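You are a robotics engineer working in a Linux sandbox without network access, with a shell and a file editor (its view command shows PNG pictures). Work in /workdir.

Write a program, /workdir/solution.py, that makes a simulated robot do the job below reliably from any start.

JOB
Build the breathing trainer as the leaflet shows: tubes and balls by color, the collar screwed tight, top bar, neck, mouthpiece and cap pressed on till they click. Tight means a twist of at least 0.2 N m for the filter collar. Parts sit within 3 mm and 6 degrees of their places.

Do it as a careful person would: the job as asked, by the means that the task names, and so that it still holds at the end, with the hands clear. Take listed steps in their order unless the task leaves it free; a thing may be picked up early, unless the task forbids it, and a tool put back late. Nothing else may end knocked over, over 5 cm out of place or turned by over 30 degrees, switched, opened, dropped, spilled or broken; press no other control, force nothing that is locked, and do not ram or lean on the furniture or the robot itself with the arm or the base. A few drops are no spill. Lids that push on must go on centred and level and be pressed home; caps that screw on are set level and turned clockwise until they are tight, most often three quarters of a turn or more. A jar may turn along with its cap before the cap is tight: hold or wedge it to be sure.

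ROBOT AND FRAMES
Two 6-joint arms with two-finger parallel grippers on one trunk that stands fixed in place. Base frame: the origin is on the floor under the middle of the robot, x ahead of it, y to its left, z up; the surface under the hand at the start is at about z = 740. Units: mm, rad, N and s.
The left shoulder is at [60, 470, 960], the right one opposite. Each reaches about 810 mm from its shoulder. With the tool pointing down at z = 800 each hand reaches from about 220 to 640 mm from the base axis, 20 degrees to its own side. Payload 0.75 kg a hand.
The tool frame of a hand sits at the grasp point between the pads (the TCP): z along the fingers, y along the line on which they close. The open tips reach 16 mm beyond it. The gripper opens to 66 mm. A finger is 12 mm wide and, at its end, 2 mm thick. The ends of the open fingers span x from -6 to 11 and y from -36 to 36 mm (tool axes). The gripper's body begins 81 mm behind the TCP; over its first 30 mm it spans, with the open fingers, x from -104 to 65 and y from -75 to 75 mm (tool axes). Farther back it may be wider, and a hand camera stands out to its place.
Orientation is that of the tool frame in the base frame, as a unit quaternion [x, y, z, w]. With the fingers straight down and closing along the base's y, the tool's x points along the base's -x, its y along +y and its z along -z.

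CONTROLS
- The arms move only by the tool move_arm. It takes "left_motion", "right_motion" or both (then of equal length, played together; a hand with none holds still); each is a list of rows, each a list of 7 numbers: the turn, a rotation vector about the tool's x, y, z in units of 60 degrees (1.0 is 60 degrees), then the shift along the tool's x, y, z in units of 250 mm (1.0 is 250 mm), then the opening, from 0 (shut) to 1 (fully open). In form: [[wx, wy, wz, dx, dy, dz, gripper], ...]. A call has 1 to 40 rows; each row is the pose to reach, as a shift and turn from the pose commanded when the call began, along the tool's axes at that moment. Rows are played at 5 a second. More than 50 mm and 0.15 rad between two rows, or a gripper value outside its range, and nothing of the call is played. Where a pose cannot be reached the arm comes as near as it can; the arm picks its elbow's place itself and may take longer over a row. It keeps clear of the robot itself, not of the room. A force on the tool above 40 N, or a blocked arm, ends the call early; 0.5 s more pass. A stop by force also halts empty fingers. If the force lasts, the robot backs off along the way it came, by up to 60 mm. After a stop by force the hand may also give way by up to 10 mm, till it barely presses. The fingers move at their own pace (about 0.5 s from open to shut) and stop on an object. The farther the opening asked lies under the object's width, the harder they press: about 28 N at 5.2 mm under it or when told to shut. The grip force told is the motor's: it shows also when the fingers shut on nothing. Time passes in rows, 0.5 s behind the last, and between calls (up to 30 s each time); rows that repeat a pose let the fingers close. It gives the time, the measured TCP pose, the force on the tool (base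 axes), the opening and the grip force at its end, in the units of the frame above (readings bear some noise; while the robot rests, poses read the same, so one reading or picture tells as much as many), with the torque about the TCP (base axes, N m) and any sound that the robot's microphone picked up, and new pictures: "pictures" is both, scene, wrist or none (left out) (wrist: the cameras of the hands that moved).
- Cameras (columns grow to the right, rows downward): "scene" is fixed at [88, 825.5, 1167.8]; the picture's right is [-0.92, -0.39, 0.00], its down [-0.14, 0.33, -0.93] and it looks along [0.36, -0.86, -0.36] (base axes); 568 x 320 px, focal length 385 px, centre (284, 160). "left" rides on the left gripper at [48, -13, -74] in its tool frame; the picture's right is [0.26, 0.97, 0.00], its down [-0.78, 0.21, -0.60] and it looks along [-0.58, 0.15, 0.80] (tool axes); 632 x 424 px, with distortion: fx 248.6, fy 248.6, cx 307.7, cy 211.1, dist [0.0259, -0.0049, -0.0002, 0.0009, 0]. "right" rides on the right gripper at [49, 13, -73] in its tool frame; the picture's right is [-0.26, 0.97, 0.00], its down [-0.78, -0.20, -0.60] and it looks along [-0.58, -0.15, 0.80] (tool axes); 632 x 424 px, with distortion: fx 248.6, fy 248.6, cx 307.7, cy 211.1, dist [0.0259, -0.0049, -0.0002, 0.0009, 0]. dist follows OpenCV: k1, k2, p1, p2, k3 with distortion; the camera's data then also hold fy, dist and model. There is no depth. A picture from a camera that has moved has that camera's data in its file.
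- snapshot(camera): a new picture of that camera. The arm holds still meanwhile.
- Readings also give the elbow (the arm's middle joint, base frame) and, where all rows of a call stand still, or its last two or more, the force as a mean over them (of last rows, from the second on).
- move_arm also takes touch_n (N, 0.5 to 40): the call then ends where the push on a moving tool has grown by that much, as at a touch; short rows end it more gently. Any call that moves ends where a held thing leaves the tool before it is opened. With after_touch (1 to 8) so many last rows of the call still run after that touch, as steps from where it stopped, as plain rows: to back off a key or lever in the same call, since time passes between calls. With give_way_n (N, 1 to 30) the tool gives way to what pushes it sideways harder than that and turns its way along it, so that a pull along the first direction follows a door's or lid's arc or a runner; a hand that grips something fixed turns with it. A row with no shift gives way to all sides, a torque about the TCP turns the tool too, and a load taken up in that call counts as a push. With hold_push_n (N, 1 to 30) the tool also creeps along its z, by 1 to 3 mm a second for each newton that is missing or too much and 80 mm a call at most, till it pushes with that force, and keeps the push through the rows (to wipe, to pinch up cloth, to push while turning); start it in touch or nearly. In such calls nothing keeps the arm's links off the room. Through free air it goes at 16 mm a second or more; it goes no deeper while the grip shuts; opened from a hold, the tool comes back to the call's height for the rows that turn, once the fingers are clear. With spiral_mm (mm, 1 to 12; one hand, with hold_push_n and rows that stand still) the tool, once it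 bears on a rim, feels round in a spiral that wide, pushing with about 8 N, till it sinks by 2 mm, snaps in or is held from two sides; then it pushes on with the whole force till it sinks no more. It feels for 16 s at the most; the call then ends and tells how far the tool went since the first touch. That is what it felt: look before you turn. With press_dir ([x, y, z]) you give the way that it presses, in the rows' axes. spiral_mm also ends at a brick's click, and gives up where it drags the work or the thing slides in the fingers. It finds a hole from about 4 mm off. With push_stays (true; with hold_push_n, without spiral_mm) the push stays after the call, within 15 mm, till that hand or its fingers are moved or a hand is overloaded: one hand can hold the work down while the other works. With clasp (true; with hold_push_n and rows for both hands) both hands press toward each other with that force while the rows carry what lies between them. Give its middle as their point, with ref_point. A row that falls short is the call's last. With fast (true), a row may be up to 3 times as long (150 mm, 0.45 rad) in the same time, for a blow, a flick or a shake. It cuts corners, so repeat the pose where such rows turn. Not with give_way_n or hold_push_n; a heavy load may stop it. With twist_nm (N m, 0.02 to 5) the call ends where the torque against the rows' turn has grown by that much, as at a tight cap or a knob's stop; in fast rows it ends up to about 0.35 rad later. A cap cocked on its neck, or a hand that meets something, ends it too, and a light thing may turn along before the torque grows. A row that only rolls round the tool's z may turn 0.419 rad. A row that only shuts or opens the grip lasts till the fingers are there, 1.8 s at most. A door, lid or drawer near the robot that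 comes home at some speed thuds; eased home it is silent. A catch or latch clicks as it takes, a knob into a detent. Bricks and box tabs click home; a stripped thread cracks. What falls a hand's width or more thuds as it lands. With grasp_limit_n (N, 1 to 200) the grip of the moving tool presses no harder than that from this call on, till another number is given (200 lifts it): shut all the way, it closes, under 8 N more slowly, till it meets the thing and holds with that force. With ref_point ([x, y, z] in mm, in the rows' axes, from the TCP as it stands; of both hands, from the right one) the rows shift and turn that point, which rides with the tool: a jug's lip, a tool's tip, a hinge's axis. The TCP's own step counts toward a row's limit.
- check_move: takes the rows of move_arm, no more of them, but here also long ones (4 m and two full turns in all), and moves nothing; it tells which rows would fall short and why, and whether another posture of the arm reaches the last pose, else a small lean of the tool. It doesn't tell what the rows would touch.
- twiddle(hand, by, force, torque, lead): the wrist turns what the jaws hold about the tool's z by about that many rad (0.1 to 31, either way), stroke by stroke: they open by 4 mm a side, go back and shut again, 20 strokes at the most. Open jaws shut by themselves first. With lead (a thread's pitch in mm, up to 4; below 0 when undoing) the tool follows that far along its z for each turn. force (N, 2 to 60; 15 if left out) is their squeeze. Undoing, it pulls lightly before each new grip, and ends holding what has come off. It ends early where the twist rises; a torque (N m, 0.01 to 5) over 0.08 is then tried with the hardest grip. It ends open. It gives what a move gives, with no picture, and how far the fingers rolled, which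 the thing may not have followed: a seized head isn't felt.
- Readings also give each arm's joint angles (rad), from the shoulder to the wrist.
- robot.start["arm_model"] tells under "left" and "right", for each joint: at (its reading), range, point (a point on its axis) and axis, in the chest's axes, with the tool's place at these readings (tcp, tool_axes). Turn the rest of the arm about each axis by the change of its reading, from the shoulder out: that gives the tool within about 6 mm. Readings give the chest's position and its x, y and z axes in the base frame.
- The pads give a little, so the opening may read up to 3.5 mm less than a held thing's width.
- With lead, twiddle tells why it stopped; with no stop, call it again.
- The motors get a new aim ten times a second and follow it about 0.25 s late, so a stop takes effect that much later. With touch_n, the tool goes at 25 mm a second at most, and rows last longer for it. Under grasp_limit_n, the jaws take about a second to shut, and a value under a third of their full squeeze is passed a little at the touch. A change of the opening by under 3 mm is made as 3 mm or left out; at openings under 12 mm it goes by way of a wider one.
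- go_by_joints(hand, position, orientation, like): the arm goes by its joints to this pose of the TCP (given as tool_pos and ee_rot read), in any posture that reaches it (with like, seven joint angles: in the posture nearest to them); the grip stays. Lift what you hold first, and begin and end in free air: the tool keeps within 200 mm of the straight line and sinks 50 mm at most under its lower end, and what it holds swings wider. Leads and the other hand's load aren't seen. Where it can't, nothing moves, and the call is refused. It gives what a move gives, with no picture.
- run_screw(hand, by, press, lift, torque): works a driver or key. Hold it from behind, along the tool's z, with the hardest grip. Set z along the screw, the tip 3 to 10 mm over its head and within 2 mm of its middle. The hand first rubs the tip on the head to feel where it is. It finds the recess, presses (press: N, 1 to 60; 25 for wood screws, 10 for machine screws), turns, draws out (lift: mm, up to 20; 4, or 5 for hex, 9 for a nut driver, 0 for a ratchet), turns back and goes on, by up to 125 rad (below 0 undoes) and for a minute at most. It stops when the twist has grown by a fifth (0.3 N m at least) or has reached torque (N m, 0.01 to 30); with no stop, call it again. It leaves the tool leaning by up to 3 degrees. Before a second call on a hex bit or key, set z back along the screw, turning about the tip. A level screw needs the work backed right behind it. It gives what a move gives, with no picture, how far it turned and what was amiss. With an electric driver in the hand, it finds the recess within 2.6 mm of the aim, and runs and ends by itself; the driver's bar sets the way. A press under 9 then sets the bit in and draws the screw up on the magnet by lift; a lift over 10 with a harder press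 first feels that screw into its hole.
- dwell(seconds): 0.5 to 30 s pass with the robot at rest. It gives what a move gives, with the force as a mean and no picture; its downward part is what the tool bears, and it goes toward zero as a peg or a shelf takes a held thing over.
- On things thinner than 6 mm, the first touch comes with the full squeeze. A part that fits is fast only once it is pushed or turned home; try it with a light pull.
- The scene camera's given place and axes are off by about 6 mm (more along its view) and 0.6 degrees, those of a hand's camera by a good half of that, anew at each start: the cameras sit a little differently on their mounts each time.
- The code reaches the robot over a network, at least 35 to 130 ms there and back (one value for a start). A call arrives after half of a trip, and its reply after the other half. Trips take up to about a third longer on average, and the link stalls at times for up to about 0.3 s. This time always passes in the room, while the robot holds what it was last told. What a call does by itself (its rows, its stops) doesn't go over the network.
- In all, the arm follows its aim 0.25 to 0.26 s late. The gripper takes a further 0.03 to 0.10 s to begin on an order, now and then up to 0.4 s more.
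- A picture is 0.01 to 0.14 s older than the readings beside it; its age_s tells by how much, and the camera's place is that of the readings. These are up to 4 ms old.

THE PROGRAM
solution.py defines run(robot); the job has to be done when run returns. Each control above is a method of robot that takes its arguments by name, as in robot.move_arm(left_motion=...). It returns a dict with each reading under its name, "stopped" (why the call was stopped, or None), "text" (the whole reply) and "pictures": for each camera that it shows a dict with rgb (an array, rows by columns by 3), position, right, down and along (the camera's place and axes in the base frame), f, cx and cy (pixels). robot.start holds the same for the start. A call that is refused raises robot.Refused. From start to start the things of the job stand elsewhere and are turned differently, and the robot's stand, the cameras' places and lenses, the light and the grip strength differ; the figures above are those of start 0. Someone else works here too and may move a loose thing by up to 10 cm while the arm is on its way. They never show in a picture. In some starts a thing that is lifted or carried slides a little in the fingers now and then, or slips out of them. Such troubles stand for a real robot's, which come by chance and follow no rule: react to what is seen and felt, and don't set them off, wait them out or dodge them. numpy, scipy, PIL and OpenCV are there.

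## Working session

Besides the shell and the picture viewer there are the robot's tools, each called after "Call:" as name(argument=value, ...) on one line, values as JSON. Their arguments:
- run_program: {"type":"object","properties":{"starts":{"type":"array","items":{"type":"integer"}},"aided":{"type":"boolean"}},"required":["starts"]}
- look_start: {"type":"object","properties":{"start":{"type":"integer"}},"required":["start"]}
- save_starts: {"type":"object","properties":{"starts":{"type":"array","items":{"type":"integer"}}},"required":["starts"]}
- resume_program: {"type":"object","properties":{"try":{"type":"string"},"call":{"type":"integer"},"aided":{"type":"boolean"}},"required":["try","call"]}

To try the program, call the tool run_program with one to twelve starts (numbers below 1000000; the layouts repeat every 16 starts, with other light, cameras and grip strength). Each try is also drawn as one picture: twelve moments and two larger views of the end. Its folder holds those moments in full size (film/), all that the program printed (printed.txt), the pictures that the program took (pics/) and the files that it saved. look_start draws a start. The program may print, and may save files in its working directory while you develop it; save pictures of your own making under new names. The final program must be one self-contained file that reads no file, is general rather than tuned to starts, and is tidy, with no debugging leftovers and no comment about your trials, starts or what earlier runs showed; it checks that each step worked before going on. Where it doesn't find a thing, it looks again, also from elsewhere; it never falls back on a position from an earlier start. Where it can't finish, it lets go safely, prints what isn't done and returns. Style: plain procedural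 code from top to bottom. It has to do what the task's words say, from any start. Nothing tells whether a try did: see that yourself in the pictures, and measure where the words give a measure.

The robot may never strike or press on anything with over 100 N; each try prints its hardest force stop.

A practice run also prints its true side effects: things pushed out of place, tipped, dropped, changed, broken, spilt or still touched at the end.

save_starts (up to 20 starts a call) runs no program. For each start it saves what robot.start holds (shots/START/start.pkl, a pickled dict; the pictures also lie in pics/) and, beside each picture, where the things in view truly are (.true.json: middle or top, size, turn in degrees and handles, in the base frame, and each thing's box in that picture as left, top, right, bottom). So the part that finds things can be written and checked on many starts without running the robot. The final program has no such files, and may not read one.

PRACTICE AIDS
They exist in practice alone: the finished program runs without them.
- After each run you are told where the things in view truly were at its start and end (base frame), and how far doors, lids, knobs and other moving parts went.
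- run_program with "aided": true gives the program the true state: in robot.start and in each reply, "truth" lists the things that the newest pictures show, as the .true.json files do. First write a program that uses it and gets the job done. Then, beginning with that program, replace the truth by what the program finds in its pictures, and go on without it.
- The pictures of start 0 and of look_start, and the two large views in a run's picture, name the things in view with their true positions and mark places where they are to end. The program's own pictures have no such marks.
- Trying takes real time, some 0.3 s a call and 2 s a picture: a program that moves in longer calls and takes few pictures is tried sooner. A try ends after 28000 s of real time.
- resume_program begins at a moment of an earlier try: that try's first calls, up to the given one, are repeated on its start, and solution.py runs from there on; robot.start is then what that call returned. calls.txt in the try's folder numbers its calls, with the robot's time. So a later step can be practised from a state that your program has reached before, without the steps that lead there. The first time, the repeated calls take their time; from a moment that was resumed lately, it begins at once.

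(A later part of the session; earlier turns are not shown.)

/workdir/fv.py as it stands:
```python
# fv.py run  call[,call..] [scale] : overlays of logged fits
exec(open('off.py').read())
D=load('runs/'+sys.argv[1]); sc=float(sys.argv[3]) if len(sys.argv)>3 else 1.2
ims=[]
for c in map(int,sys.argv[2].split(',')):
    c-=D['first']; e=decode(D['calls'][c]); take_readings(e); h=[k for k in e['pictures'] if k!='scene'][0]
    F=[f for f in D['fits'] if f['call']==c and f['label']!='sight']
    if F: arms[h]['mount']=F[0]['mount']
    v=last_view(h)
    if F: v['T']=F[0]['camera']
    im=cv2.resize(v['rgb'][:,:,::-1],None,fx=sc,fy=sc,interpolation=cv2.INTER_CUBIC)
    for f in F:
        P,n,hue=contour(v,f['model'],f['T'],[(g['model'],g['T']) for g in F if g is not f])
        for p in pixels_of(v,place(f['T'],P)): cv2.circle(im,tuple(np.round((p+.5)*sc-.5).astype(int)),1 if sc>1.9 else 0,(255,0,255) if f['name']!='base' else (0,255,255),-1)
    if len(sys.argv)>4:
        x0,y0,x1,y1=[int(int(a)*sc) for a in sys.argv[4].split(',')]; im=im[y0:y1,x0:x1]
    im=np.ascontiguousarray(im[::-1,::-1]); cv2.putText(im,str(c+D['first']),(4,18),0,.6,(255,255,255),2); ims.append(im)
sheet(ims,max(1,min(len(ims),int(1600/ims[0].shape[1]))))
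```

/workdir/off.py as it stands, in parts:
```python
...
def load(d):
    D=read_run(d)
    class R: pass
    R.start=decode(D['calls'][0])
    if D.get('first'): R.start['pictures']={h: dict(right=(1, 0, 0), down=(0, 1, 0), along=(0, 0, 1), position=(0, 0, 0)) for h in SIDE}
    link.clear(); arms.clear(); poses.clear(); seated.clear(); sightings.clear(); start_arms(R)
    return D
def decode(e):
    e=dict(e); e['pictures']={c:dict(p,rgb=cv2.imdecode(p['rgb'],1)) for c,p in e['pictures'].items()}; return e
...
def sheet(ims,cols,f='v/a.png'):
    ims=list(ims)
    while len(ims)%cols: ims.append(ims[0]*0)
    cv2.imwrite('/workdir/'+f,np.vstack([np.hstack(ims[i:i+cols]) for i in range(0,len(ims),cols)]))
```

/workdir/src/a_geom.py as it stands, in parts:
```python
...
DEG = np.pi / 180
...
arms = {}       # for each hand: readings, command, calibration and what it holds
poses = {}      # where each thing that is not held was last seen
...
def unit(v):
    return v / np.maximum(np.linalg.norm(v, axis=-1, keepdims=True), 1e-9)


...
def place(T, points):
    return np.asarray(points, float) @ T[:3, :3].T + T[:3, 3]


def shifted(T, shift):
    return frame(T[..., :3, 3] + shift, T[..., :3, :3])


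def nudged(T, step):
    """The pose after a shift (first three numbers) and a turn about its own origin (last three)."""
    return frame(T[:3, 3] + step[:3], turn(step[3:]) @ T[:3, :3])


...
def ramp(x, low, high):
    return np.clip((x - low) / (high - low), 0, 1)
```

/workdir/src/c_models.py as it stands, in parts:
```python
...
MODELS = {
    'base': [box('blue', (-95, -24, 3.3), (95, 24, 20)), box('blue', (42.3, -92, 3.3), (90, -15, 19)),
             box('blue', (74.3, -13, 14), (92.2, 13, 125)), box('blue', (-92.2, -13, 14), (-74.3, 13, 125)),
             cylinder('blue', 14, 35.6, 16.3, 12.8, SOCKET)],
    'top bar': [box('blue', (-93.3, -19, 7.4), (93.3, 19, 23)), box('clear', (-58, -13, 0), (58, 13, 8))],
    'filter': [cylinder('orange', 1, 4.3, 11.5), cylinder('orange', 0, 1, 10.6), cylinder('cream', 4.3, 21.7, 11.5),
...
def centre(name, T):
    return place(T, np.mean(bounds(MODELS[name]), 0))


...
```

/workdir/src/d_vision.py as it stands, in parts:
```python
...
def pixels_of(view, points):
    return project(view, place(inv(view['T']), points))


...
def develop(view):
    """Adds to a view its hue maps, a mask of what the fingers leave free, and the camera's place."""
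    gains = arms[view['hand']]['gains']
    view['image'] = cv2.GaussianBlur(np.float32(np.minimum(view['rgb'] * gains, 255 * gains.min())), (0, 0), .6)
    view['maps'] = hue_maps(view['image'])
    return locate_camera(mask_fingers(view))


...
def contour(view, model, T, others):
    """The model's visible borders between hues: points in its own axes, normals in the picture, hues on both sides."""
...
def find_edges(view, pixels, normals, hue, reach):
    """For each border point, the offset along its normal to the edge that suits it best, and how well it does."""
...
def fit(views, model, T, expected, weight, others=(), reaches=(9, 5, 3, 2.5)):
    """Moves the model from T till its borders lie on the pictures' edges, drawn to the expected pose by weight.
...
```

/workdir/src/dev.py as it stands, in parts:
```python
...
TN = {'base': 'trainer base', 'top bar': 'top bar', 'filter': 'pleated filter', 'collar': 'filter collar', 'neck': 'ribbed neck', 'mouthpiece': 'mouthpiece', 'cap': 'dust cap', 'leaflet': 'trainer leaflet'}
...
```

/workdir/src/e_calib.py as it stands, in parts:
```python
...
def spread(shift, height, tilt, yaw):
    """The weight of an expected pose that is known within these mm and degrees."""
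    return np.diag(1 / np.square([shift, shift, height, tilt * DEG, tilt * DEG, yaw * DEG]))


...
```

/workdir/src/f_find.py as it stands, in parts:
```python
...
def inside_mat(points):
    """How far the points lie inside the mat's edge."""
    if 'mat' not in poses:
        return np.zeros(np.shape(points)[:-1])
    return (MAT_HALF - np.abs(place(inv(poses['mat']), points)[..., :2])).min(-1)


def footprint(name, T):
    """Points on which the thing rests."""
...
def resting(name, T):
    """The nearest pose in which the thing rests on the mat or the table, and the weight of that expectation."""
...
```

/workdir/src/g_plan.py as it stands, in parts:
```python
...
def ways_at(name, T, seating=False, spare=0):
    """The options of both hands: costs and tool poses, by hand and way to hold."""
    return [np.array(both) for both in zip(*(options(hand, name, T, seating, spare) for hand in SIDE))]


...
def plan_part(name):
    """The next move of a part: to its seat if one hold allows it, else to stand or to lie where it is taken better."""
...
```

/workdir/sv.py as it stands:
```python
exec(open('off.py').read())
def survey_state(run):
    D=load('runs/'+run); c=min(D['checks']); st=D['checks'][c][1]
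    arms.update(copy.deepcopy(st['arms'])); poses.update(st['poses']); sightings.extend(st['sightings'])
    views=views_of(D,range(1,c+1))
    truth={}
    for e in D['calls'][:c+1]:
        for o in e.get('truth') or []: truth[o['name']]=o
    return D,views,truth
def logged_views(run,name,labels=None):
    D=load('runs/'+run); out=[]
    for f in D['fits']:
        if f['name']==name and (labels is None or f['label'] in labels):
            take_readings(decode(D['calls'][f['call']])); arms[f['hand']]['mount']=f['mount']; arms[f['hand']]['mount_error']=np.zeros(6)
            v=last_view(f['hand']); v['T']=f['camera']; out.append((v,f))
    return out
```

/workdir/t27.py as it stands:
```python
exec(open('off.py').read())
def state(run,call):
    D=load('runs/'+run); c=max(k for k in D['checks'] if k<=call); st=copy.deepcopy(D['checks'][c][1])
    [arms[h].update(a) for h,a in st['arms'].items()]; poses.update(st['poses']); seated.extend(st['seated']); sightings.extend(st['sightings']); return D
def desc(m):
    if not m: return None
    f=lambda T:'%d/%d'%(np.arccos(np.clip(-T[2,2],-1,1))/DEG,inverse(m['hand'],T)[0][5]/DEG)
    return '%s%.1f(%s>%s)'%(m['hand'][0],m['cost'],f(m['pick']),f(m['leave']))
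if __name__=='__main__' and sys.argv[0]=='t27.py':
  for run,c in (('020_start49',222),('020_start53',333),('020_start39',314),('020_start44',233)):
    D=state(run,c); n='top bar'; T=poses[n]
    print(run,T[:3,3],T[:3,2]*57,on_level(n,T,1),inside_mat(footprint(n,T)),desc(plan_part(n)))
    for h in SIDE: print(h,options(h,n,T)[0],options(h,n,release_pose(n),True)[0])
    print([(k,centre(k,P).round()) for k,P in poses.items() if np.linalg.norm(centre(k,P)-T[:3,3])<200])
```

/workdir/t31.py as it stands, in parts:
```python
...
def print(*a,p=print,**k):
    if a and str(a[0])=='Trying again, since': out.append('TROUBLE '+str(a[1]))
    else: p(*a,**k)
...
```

```bash
cd /workdir && grep -v "fit sight\|found" runs/022_start70/log.txt | cut -c1-150| awk '/MOVE top bar/{f=1} f' | head -70; grep -h "fit.*top bar" runs/022*/log.txt | awk '{gsub(/[\[\]]/," "); for(i=1;i<=NF;i++) if($i=="err" && ($(i+1)^2+$(i+2)^2>100)) print}' | head -20
```

```text
[386] MOVE top bar left 1.5 True [426.3   2.6 864.3]
[388]   fit inspect top bar score 0.93 126 err [ -4.6 -32.8  -0.5] tilt 0 0
[388] MOVE top bar left 1.49 True [426.3   2.6 864.3]
[390]   fit inspect top bar score 0.89 122 err [ -4.  -37.2   0. ] tilt 0 0
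[393]   fit at grip top bar score 0.89 140 err [ -3.7 -36.6  -0.4] tilt 0 0
[393]      moved [ 0.3  0.7 -0.4  0.   0.  -0.1]
[395]   grip 36.8 33.4
[398]   fit assembly base score 0.59 238 err [-3.  -0.5 -0. ] tilt 0 0
[400]   fit held top bar score 0.46 162 err [ 24.2 -23.    0.1] tilt 0 1
[400]      slid [ 0.8  0.6  0.5 -0.1  0.7 -0.5] 36.8
[400]   fit assembly base score 0.95 46 err [-2.6 -1.5  0.1] tilt 0 0
[402]   fit held top bar score 0.5 162 err [ 24.2 -23.3   0.3] tilt 0 1
[402]      slid [ 0.   0.1  0.  -0.   0.  -0.1] 36.8
[402]   fit assembly base score 0.95 54 err [-2.6 -2.   0.2] tilt 0 0
[411]   lowered [ 1.1 -2.3  4.9] [3.5, -3.9, 2.6]
[412]   tried [ 1.2 -1.9  5.7] [3.2, -4.7, 4.2]
[414]   fit held top bar score 0.46 163 err [ 23.4 -23.8  -1. ] tilt 2 2
[414]      slid [ 0.5  0.  -0.4  0.1  1.8  0.4] 36.8
[414]   fit assembly base score 0.96 51 err [-3.1 -1.8 -0.2] tilt 0 0
[416]   fit held top bar score 0.46 162 err [ 23.4 -23.3  -0.7] tilt 0 1
[416]      slid [ 0.2  0.   0.  -0.   0.1  0. ] 36.8
[416]   fit assembly base score 0.96 52 err [-3.  -1.9 -0.4] tilt 0 0
[425]   lowered [ 0.4 -0.6  6.5] [0.2, -1.3, 0.0]
[426]   tried [ 0.8 -0.6  6. ] [2.1, -3.0, -1.0]
[428]   fit held top bar score 0.45 162 err [ 23.9 -23.   -1.7] tilt 1 1
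[428]      slid [ 0.3  0.  -0.3  0.1  1.5  0.2] 36.8
[428]   fit assembly base score 0.97 50 err [-3.  -1.5 -0.8] tilt 0 0
[430]   fit held top bar score 0.45 162 err [ 24.2 -22.5  -1.4] tilt 0 1
[430]      slid [-0.   0.   0.1  0.   0.   0. ] 36.8
[430]   fit assembly base score 0.94 54 err [-3.  -1.6 -1.2] tilt 0 0
[439]   lowered [ 2.6 -2.4  6.6] [4.7, -6.3, 6.7]
[440]   tried [2.2 0.1 7.3] [-2.1, 4.0, 0.1]
[442]   fit held top bar score 0.42 165 err [ 23.3 -22.3  -1.4] tilt 2 2
[442]      slid [ 0.5  0.  -0.3  0.1  2.1  0.3] 36.8
[442]   fit assembly base score 0.96 53 err [-3.  -2.  -0.9] tilt 0 0
[444]   fit held top bar score 0.45 165 err [ 24.5 -22.3  -0.9] tilt 0 0
[444]      slid [ 0.  0.  0. -0.  0. -0.] 36.8
[444]   fit assembly base score 0.95 55 err [-2.  -1.5 -1. ] tilt 0 0
[453]   lowered [ 0.4 -1.4  5.3] [1.8, -1.8, 1.2]
[454]   tried [-0.5 -0.6  5.4] [-2.9, 6.1, -0.9]
[456]   fit held top bar score 0.35 167 err [ 23.4 -22.4  -1.5] tilt 2 2
[456]      slid [ 0.2  0.  -0.4  0.1  2.   0.2] 36.8
[456]   fit assembly base score 0.96 52 err [-2.9 -1.8 -0.8] tilt 0 0
[458]   fit held top bar score 0.37 167 err [ 23.5 -22.5  -0.7] tilt 0 0
[458]      slid [0.3 0.  0.  0.  0.2 0. ] 36.8
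[458]   fit assembly base score 0.96 54 err [-2.8 -1.7 -1. ] tilt 0 0
[467]   lowered [ 0.8 -0.   6.5] [-2.5, 3.1, -0.7]
[468]   tried [ 0.4 -0.6  6.3] [4.4, -7.9, 3.9]
[470]   fit held top bar score 0.37 168 err [ 23.2 -22.6  -0.5] tilt 1 1
[470]      slid [ 0.4 -0.  -0.3  0.   1.5  0.1] 36.8
[470]   fit assembly base score 0.97 55 err [-2.7 -2.2 -0.7] tilt 0 0
[472]   fit held top bar score 0.35 168 err [ 23.6 -22.2  -1.2] tilt 0 0
[472]      slid [ 0.1  0.   0.  -0.   0.1 -0. ] 36.8
[472]   fit assembly base score 0.96 55 err [-2.4 -1.8 -1.4] tilt 0 0
[481]   lowered [ 1.9 -1.6  7.3] [-4.0, 5.6, -0.5]
[482]   tried [ 1.3 -2.   7.2] [-1.8, 2.0, -0.1]
[484]   fit held top bar score 0.33 169 err [ 24.1 -21.7  -1.8] tilt 2 2
[484]      slid [ 0.2  0.  -0.4 -0.   1.6  0. ] 36.8
[484]   fit assembly base score 0.95 55 err [-2.7 -2.1 -1.1] tilt 0 0
[486]   fit held top bar score 0.33 170 err [ 23.8 -21.9  -1.1] tilt 0 0
[486]      slid [ 0.2  0.   0.  -0.   0.1  0. ] 36.8
[486]   fit assembly base score 0.95 55 err [-2.6 -1.7 -1.7] tilt 0 0
[490]   lowered [ 1.2 -0.1  7.6] [-1.2, 1.2, -0.2]
[491]   tried [ 1.1 -0.6  7.7] [-2.7, 3.9, 0.8]
[492] TROUBLE the top bar does not go home
[496]   fit held top bar score 0.64 102 err [ -4.7 -36.3  -2.9] tilt 1 1
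[496]      slid [ 0.2  0.1 -0.2  0.1  1.4  0.2] 36.8
[514]   on seat green ball [23.  0. 38. 64. 46.  1.]
[514]   on seat yellow ball [30.  0. 66. 69. 70. 39.]
[514]   on seat red ball [30.  0. 68. 67. 10. 67.]
 388    fit inspect top bar score 0.93 126 err   -4.6 -32.8  -0.5  tilt 0 0
 390    fit inspect top bar score 0.89 122 err   -4.  -37.2   0.   tilt 0 0
 393    fit at grip top bar score 0.89 140 err   -3.7 -36.6  -0.4  tilt 0 0
 400    fit held top bar score 0.46 162 err   24.2 -23.    0.1  tilt 0 1
 402    fit held top bar score 0.5 162 err   24.2 -23.3   0.3  tilt 0 1
 414    fit held top bar score 0.46 163 err   23.4 -23.8  -1.   tilt 2 2
 416    fit held top bar score 0.46 162 err   23.4 -23.3  -0.7  tilt 0 1
 428    fit held top bar score 0.45 162 err   23.9 -23.   -1.7  tilt 1 1
 430    fit held top bar score 0.45 162 err   24.2 -22.5  -1.4  tilt 0 1
 442    fit held top bar score 0.42 165 err   23.3 -22.3  -1.4  tilt 2 2
 444    fit held top bar score 0.45 165 err   24.5 -22.3  -0.9  tilt 0 0
 456    fit held top bar score 0.35 167 err   23.4 -22.4  -1.5  tilt 2 2
 458    fit held top bar score 0.37 167 err   23.5 -22.5  -0.7  tilt 0 0
 470    fit held top bar score 0.37 168 err   23.2 -22.6  -0.5  tilt 1 1
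 472    fit held top bar score 0.35 168 err   23.6 -22.2  -1.2  tilt 0 0
 484    fit held top bar score 0.33 169 err   24.1 -21.7  -1.8  tilt 2 2
 486    fit held top bar score 0.33 170 err   23.8 -21.9  -1.1  tilt 0 0
 496    fit held top bar score 0.64 102 err   -4.7 -36.3  -2.9  tilt 1 1
```

```bash
cd /workdir && export OMP_NUM_THREADS=1; grep "found top" runs/022_start70/log.txt; python fv.py 022_start70 388,393,398,400 1.2; grep -v "fit sight\|found" runs/022_start70/log.txt | cut -c1-150| awk '/\[514\] CHECK/{f=1} f' | grep -v slid | head -24;  grep -v "fit sight\|found" runs/022_start70/log.txt | cut -c1-150| awk '/\[595\]/{f=1} f' | grep -v slid | head -24
```

```text
[43] found top bar 0.86 [-3.5 -1.4  0.2] True 0
[514] CHECK ['top bar'] 6 real 2696 cpu 332 MB 340 sim 1094.6
[514] MOVE top bar left 1.48 True [426.3   3.3 864.4]
[517]   fit inspect top bar score 0.89 119 err [-4.3  1.  -0.5] tilt 0 0
[517] MOVE top bar left 1.5 True [426.3   3.3 864.4]
[519]   fit inspect top bar score 0.94 133 err [-4.2 -4.8 -0.2] tilt 0 0
[522]   fit at grip top bar score 0.9 157 err [-4.4 -4.8 -0.8] tilt 0 0
[522]      moved [-0.3  0.  -0.7  0.1  0.1 -0.2]
[525]   grip 36.8 33.4
[528]   fit assembly base score 0.57 241 err [-2.8  0.4  0.2] tilt 0 0
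[530]   fit held top bar score 0.56 165 err [ 0.5 -2.8 -0.3] tilt 0 1
[530]   fit assembly base score 0.95 49 err [-2.7 -0.8 -0. ] tilt 0 0
[532]   fit held top bar score 0.58 166 err [ 0.9 -3.1 -0.2] tilt 0 1
[532]   fit assembly base score 0.92 54 err [-2.8 -0.9 -0.4] tilt 0 0
[541]   lowered [-0.3 -2.   6.3] [4.3, -6.7, 7.1]
[542]   tried [-0.3 -0.5  6.3] [-5.5, 8.2, 0.8]
[544]   fit held top bar score 0.62 165 err [-0.8 -2.2 -0.4] tilt 1 1
[544]   fit assembly base score 0.94 52 err [-2.8 -1.1 -0.7] tilt 0 0
[546]   fit held top bar score 0.62 166 err [-0.8 -1.2 -1.4] tilt 0 1
[546]   fit assembly base score 0.96 54 err [-2.8 -1.1 -0.9] tilt 0 0
[555]   lowered [ 1.9 -2.7  5.9] [3.1, -5.6, 6.9]
[556]   tried [ 1.2 -1.7  6.1] [1.6, -2.6, 4.9]
[558]   fit held top bar score 0.62 166 err [-1.8 -1.3 -0.9] tilt 2 2
[558]   fit assembly base score 0.94 53 err [-2.6 -1.4 -0.9] tilt 0 0
[560]   fit held top bar score 0.6 166 err [-1.6 -0.6 -0.2] tilt 0 1
[595]   lowered [ 1.1 -1.7  7.2] [-0.7, 0.9, 1.4]
[596]   tried [ 1.4 -1.4  6. ] [5.9, -7.3, 4.5]
[598]   fit held top bar score 0.46 169 err [-2.2 -0.6  0.3] tilt 1 1
[598]   fit assembly base score 0.94 54 err [-2.4 -2.1 -0.4] tilt 0 0
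[600]   fit held top bar score 0.48 168 err [-2.5 -0.6 -0.6] tilt 0 0
[600]   fit assembly base score 0.97 53 err [-2.7 -1.6 -0.8] tilt 0 0
[609]   lowered [-0.8 -0.6  2.1] [1.2, -2.6, 1.0]
[610]   tried [-0.5 -0.1  1.6] [4.0, -6.4, 4.1]
[611]   press 10 [-0.9  0.7  1.3 -0.2  0.2 -0.3] [4.2, -6.0, 8.8] 36.8
[612]   press 15 [-1.1  1.3  1.6 -0.1  0.7 -0.1] [3.8, -3.6, 10.9] 36.8
[613]   press 20 [-1.4  1.3  0.9 -0.   0.9 -0.1] [5.1, -4.4, 16.5] 36.8
[614]    ! None ['heard: snap']
[614]   press 25 [-0.9  1.8  0.7 -0.5  1.4  0.3] [10.5, -11.3, 19.7] 36.8
[615]   unloaded [-1.6  1.1  0.8 -0.   0.1  0.3] [-1.8, 2.3, -2.7]
[618]   fit assembly base score 0.83 140 err [-2.5 -0.1  0. ] tilt 0 0
[618]   fit seated top bar score 0.79 152 err [-3.3 -0.2 -0.6] tilt 0 0
[618]      off seat [-0.7 -0.   0.2 -0.1  0.3  0.1] [[429.0, 5.0, 876.0], [864.0, 887.0], 0]
[618] CHECK ['filter'] 7 real 3036 cpu 344 MB 340 sim 1252.2
[618] MOVE filter right 2.67 True [434.1 -90.3 770.5]
[621]   fit inspect filter score 0.81 63 err [-4.1 -0.7  0.1] tilt 0 0
[624]   fit at grip filter score 0.74 143 err [-4.6 -0.5  0.2] tilt 0 0
[624]      moved [-0.6  0.2  0.   0.2  0.2 -0. ]
[627]   grip 21.8 33.0
[630]   fit held filter score 0.65 94 err [-3.5 -0.6  0.1] tilt 0 0
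```

View /workdir/v/a.png

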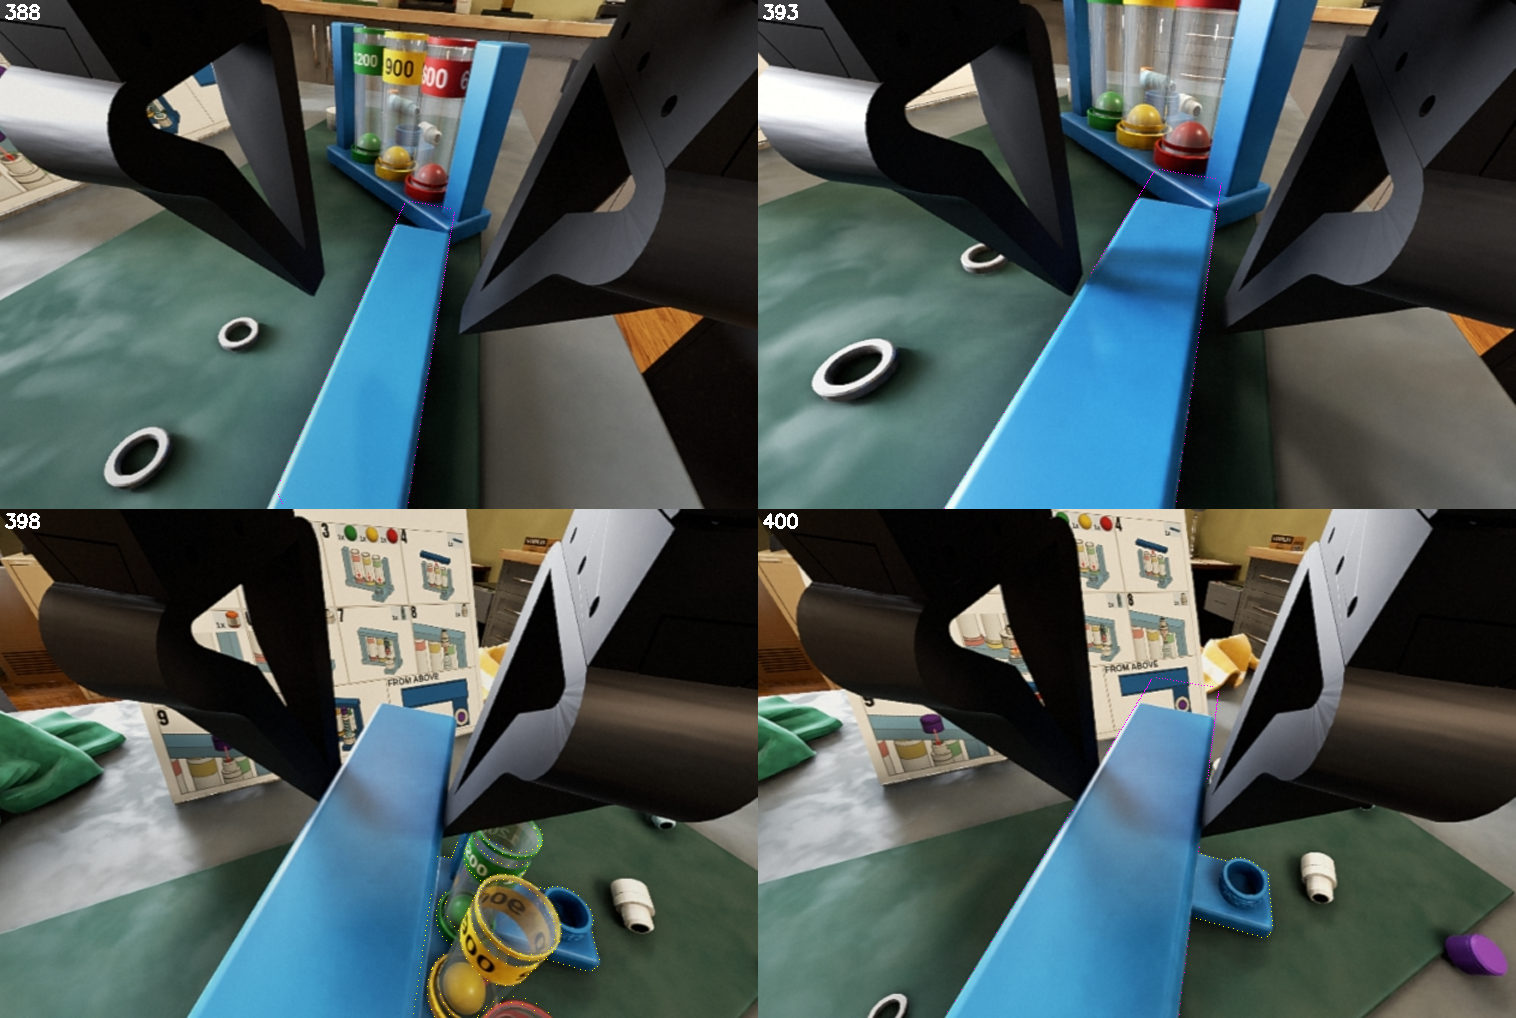

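```bash
cd /workdir && export OMP_NUM_THREADS=1; python fv.py 022_start57 469 2.2; cat > t38.py <<'EOF'
exec(open('t27.py').read().split("if __name__")[0])
D=state('022_start57',467); n='neck'; tr={o['name']:o for e in D['calls'][:470] for o in e.get('truth') or []}; print(tr[TN[n]])
for c in (467,484):
    poses[n]=D['checks'][max(k for k in D['checks'] if k<=c+16*(c>470))][1]['poses'][n]; T=poses[n]
    print(centre(n,T),T[:3,2]*57,inside_mat(footprint(n,T)),footprint(n,T)[:,2],centre(n,resting(n,T)[0]),desc(plan_part(n)),np.isfinite(ways_at(n,T)[0]).sum(1))
print([(k,centre(k,P).round()) for k,P in poses.items() if np.linalg.norm(centre(k,P)-T[:3,3])<200]); print(ways_at(n,T)[0][1])
EOF
python t38.py 2>&1 | tail
```

```text
{'name': 'ribbed neck', 'centre': [371.0, -236.0, 757.0], 'size': [25.0, 24.0, 72.0], 'yaw': 14.0, 'tilt': 102, 'foot_top_z': [737.0, 776.0]}
[ 366.8 -235.2  753.5] [ 12.9 -55.3  -4.5] [ 33.7 -36.2] [743.8 738.1] [ 366.8 -235.2  755.6] r5.3(49/-147>44/38) [0 7]
[ 365.6 -228.7  752.1] [ 13.5 -54.6  -9.3] [ 39.9 -29.2] [745.4 733.7] [ 365.6 -228.7  755.6] None [0 0]
[('cap', array([ 290., -136.,  755.])), ('mouthpiece', array([ 338., -102.,  764.])), ('neck', array([ 366., -229.,  752.])), ('filter', array([298., -20., 778.])), ('collar', array([298., -20., 788.]))]
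[inf inf inf inf inf inf inf inf inf inf inf inf inf inf inf inf inf inf inf inf inf inf inf inf inf inf inf inf inf inf inf inf inf inf inf inf inf inf inf inf inf inf]
```

View /workdir/v/a.png

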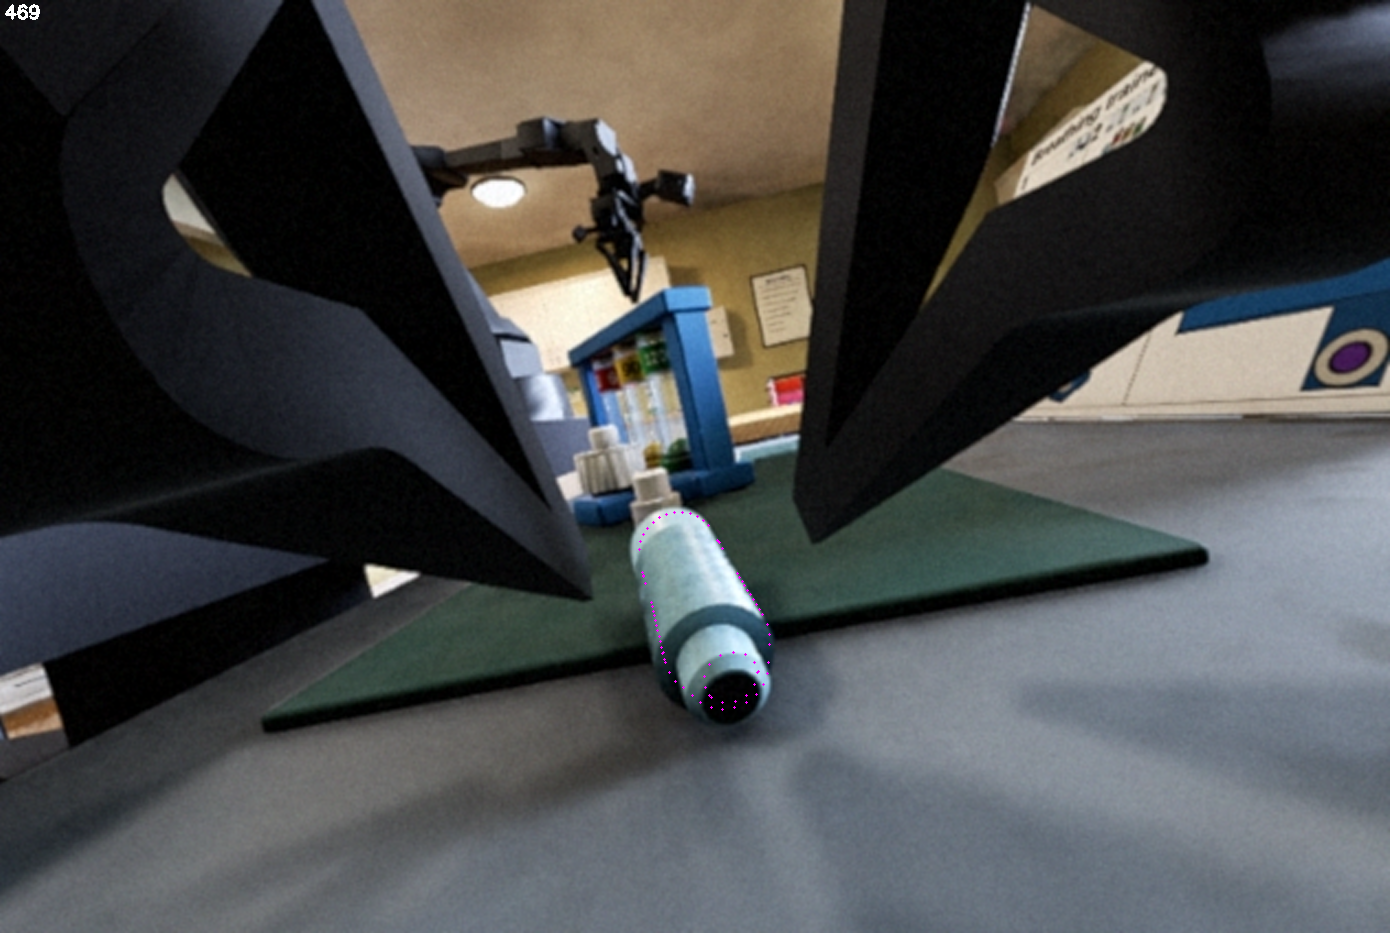

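```bash
cd /workdir && export OMP_NUM_THREADS=1; cat > t39.py <<'EOF'
exec(open('sv.py').read())
out=[]
for run in sorted(glob.glob('runs/022_start*'))+['runs/020_start40','runs/020_start43','runs/020_start47']:
    D=load(run); st=D['checks'][min(D['checks'])][1]
    for f in D['fits']:
        if f['name']==sys.argv[1] and f['label'] in ('inspect','at grip','held','seated'):
            e=decode(D['calls'][f['call']]); h=f['hand']; c=max(k for k in D['checks'] if k<=f['call']); st=D['checks'][c][1]
            tr={o['name']:o for e_ in D['calls'][:f['call']+1] for o in e_.get('truth') or []}
            out.append(dict(f,run=run[-2:],pic=e['pictures'][h],opening=e[h+'_opening'],gains=st['arms'][h].get('gains',np.ones(3)),poses=st['poses'],truth=tr[TN[sys.argv[1]]],reading=np.delete(np.array(e[h+'_joint angles']),2)))
pickle.dump(out,open('/tmp/%s.pkl'%sys.argv[1],'wb')); print(len(out))
EOF
cat > t40.py <<'EOF'
exec(open('off.py').read())
load('runs/021_start40')
def view_of(f):
    h=f['hand']; arms[h].update(mount=f['mount'],gains=f['gains'],mount_error=np.zeros(6))
    v=develop(dict(f['pic'],hand=h,reading=f['reading'],opening=f['opening'])); v['T']=f['camera']; return v
def crop(v,f,T,name,S=200,sc=1.3):
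    P,n,hue=contour(v,MODELS[name],T,[]); px=pixels_of(v,place(T,P)); o,q=find_edges(v,px,n,hue,2.5) if len(P) else ([],[])
    c=pixels_of(v,centre(name,T)); ims=[]
    for im in (np.uint8(v['image'][:,:,::-1]),cv2.cvtColor(v['maps'][MODELS[name][0]['hue']],8)):
        im=cv2.resize(cv2.getRectSubPix(im,(S,S),tuple(map(float,c))),None,fx=sc,fy=sc); ims.append(im)
    for p,oo,qq in zip(px,o,q): cv2.circle(ims[1],tuple(np.round((p-c+S/2)*sc).astype(int)),1,(0,255,0) if qq*np.exp(-(oo/1.2)**2)>.4 else (0,0,255),-1)
    ims=[np.ascontiguousarray(i[::-1,::-1]) for i in ims]; cv2.putText(ims[0],'%s %d %s %.2f'%(f['run'],f['call'],f['label'],f['score']),(3,14),0,.5,(0,255,255),1); return ims
if sys.argv[0]=='t40.py':
    F=sorted(pickle.load(open('/tmp/%s.pkl'%sys.argv[1],'rb')),key=lambda f:f['score'])[int(sys.argv[2]):int(sys.argv[3]):int(sys.argv[4])]
    sheet(sum((crop(view_of(f),f,f['T'],sys.argv[1]) for f in F),[]),6)
EOF
python t39.py neck; python t40.py neck 0 36 2
```

```text
108
```

View /workdir/v/a.png

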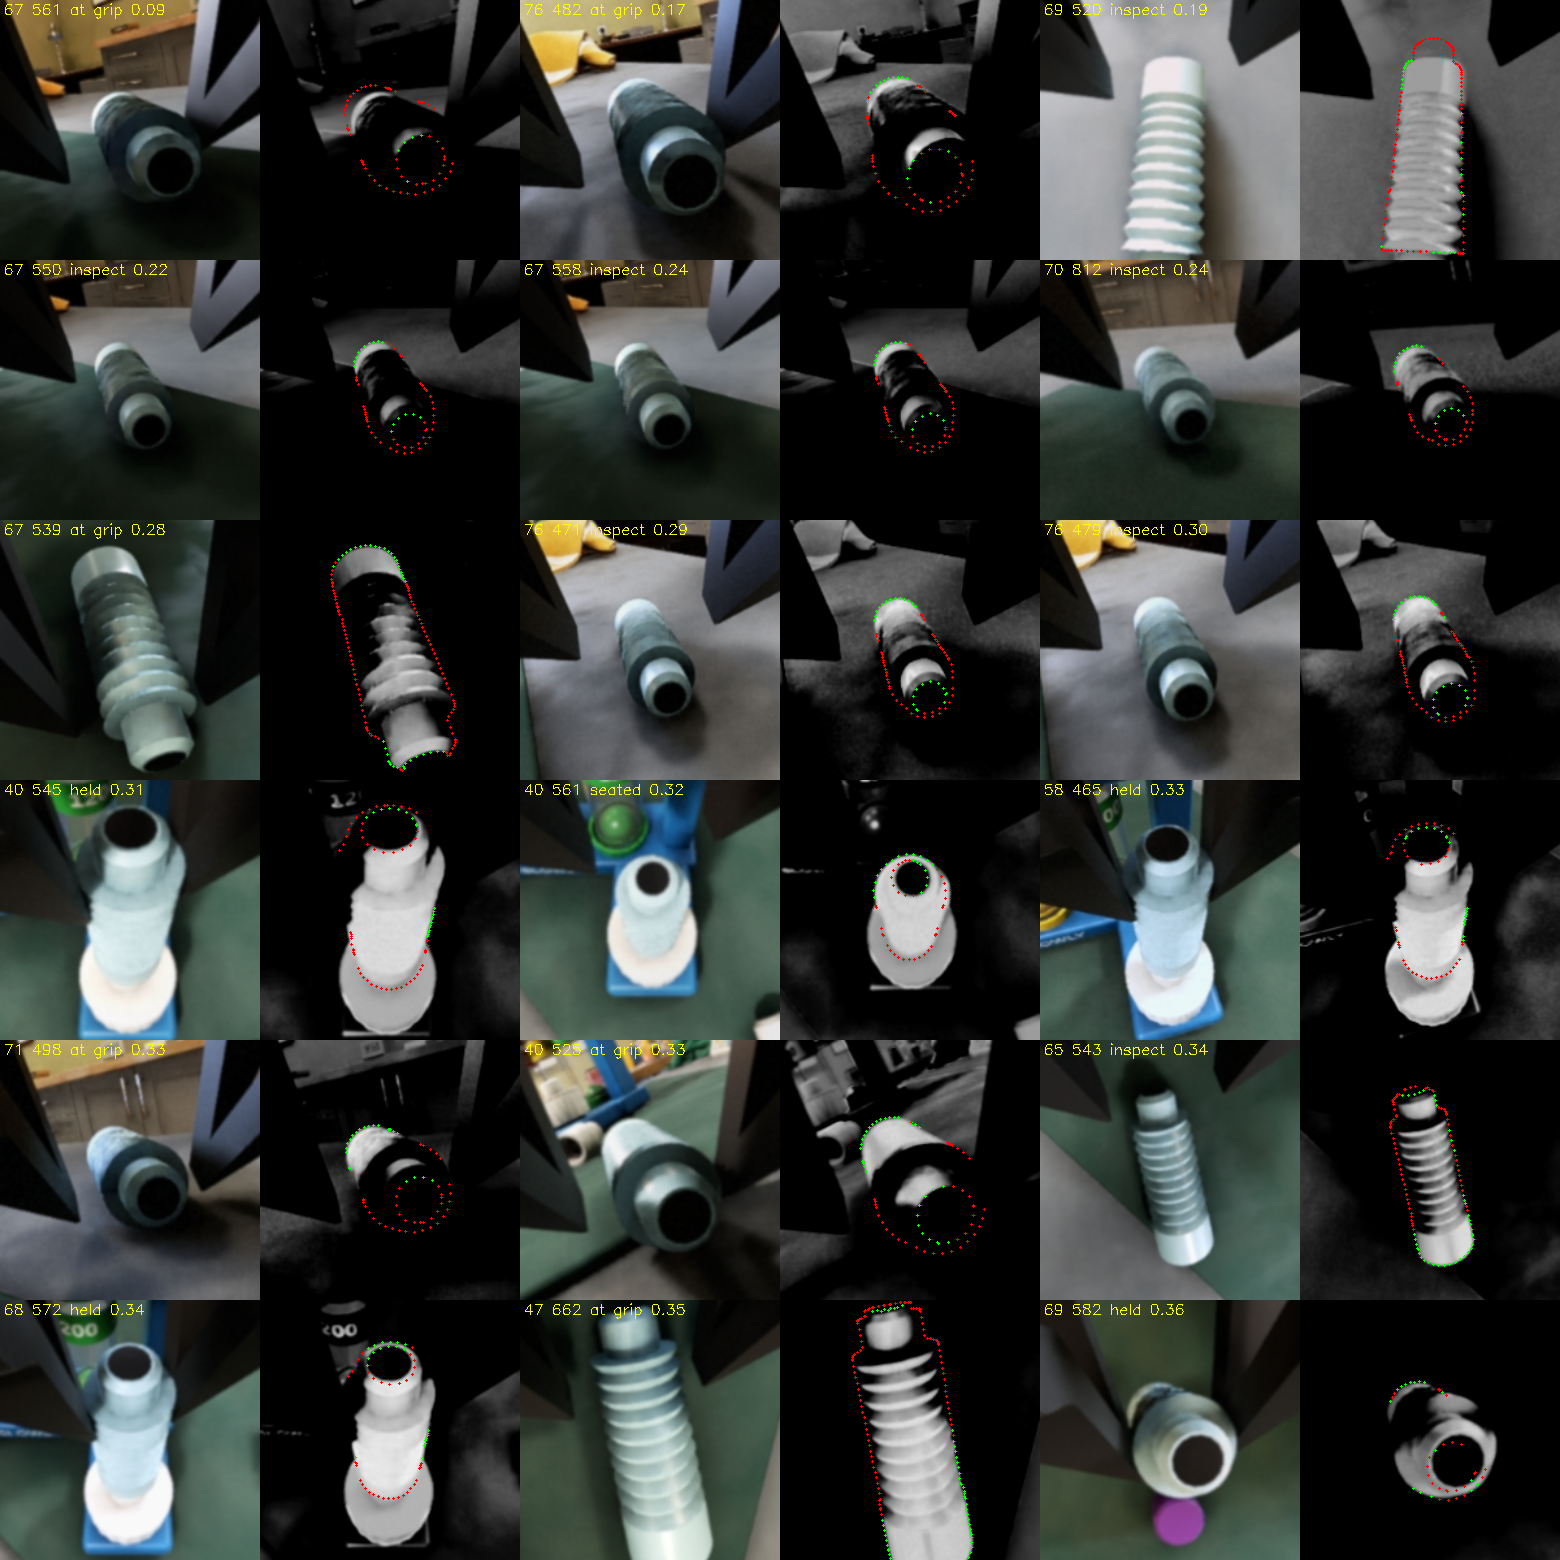

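```bash
cd /workdir && export OMP_NUM_THREADS=1; cat > t41.py <<'EOF'
exec(open('t40.py').read())
F=pickle.load(open('/tmp/neck.pkl','rb')); V=[view_of(f) for f in F]
def maps(k,im):
    r,g,b=np.moveaxis(im,2,0); level=(r+g+b)/3+10
    old=ramp(np.minimum(g, 1.3 * r), 90, 250) * .7 + ramp((g - r) / level, 0, .1) * ramp(r, 80, 120) * .3
    lg=ramp(np.log(np.minimum(g,1.6*r)+10),np.log(35),np.log(260))
    teal=ramp((g-r)/level,.02,.14)*ramp((b-g)/level,-.16,-.06)*ramp((g-b)/level,-.4,-.25)
    return [old,.7*lg+.3*teal,.6*lg+.4*teal,.75*lg+.25*teal*ramp(g,30,60),lg][k]
for k in eval(sys.argv[1]):
    rng=np.random.default_rng(0); R={}
    for f,v in zip(F,V):
        v['maps']['cyan']=np.uint8(255*maps(k,v['image'])); Ts=[]; S=[]
        if f['label']=='seated': continue
        for i in range(5):
            T=nudged(f['T'],np.r_[rng.normal(0,1.5,2),rng.normal(0,.7),rng.normal(0,1*DEG,3)]); r=fit([v],MODELS['neck'],T,T,spread(4,1.5,2,4)); Ts.append(centre('neck',r['T'])); S.append(r['score'])
        W=[fit([v],MODELS['neck'],T,T,spread(40,2,2,30))['score'] for T in [shifted(f['T'],np.r_[30*unit(rng.normal(0,1,2)),0]) for i in range(3)]]
        R.setdefault(f['label'],[]).append((np.median(S),np.linalg.norm(np.std(Ts,0)),max(W),np.median(Ts,0)[2]-f['truth']['centre'][2]))
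    for l,a in R.items(): a=np.array(a); print(k,l,'score',np.percentile(a[:,0]*100,[0,10,50]),'spread',np.percentile(a[:,1],[50,90]),'wrong',np.percentile(a[:,2]*100,[50,90,100]),'z',np.percentile(a[:,3],[0,10,50,90,100]))
EOF
(python t41.py "[0,1,4]" > /tmp/a.out 2>&1 &); python t41.py "[2,3]" 2>&1 | tail; sleep 25; cat /tmp/a.out
```

```text
2 inspect score [16.1 25.2 47.4] spread [0.6 1. ] wrong [ 4.7 13.8 28.2] z [-2.8 -2.1  0.   1.4  2.1]
2 at grip score [17.1 23.2 49.5] spread [0.2 1.8] wrong [ 5.7 14.1 23.4] z [-3.  -1.7  0.2  2.2  2.9]
2 held score [22.1 28.2 37.8] spread [0.9 1.7] wrong [ 3.4  7.8 11. ] z [-4.5 -2.7  0.9  3.2  4.8]
3 inspect score [16.  25.7 48.4] spread [0.8 1.3] wrong [ 6.4 13.2 28.2] z [-2.9 -2.2 -0.1  1.4  1.9]
3 at grip score [10.6 19.9 51.6] spread [0.4 2. ] wrong [ 4.8 17.9 20.2] z [-3.  -1.9  0.3  2.1  3. ]
3 held score [16.9 28.2 37.1] spread [0.9 1.9] wrong [ 4.5 12.2 18.4] z [-4.4 -2.7  0.9  3.3  4.8]
0 inspect score [19.3 24.2 48.2] spread [0.8 1.2] wrong [ 7.4 11.7 35. ] z [-4.3 -2.3 -0.2  1.7  2. ]
0 at grip score [11.4 20.6 44.9] spread [0.4 1.8] wrong [ 5.4 19.3 23.4] z [-3.4 -2.4  0.8  2.1  2.9]
0 held score [18.9 29.7 40.6] spread [0.8 1.8] wrong [ 5.2 11.3 21.6] z [-4.3 -3.   0.6  3.3  5.3]
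1 inspect score [15.9 25.8 48.3] spread [0.6 1.3] wrong [ 5.1 12.7 21.2] z [-2.7 -2.1 -0.1  1.4  1.9]
1 at grip score [15.1 22.  49.8] spread [0.2 1.8] wrong [ 5.5 14.5 23.2] z [-3.  -2.   0.2  2.2  3. ]
1 held score [20.8 27.9 37.1] spread [0.8 1.8] wrong [ 3.8  7.8 12.7] z [-4.6 -2.7  0.9  3.2  4.8]
4 inspect score [18.6 22.5 49.1] spread [0.7 1.5] wrong [ 6.2 11.9 27.6] z [-3.8 -2.4 -0.1  1.4  1.9]
4 at grip score [ 6.5 19.2 43.9] spread [0.5 2. ] wrong [ 5.5 18.9 20. ] z [-3.3 -2.3 -0.1  2.1  3. ]
4 held score [18.4 29.7 36.3] spread [0.8 1.8] wrong [ 5.8 13.2 24.8] z [-4.4 -2.8  0.8  3.   5.2]
```

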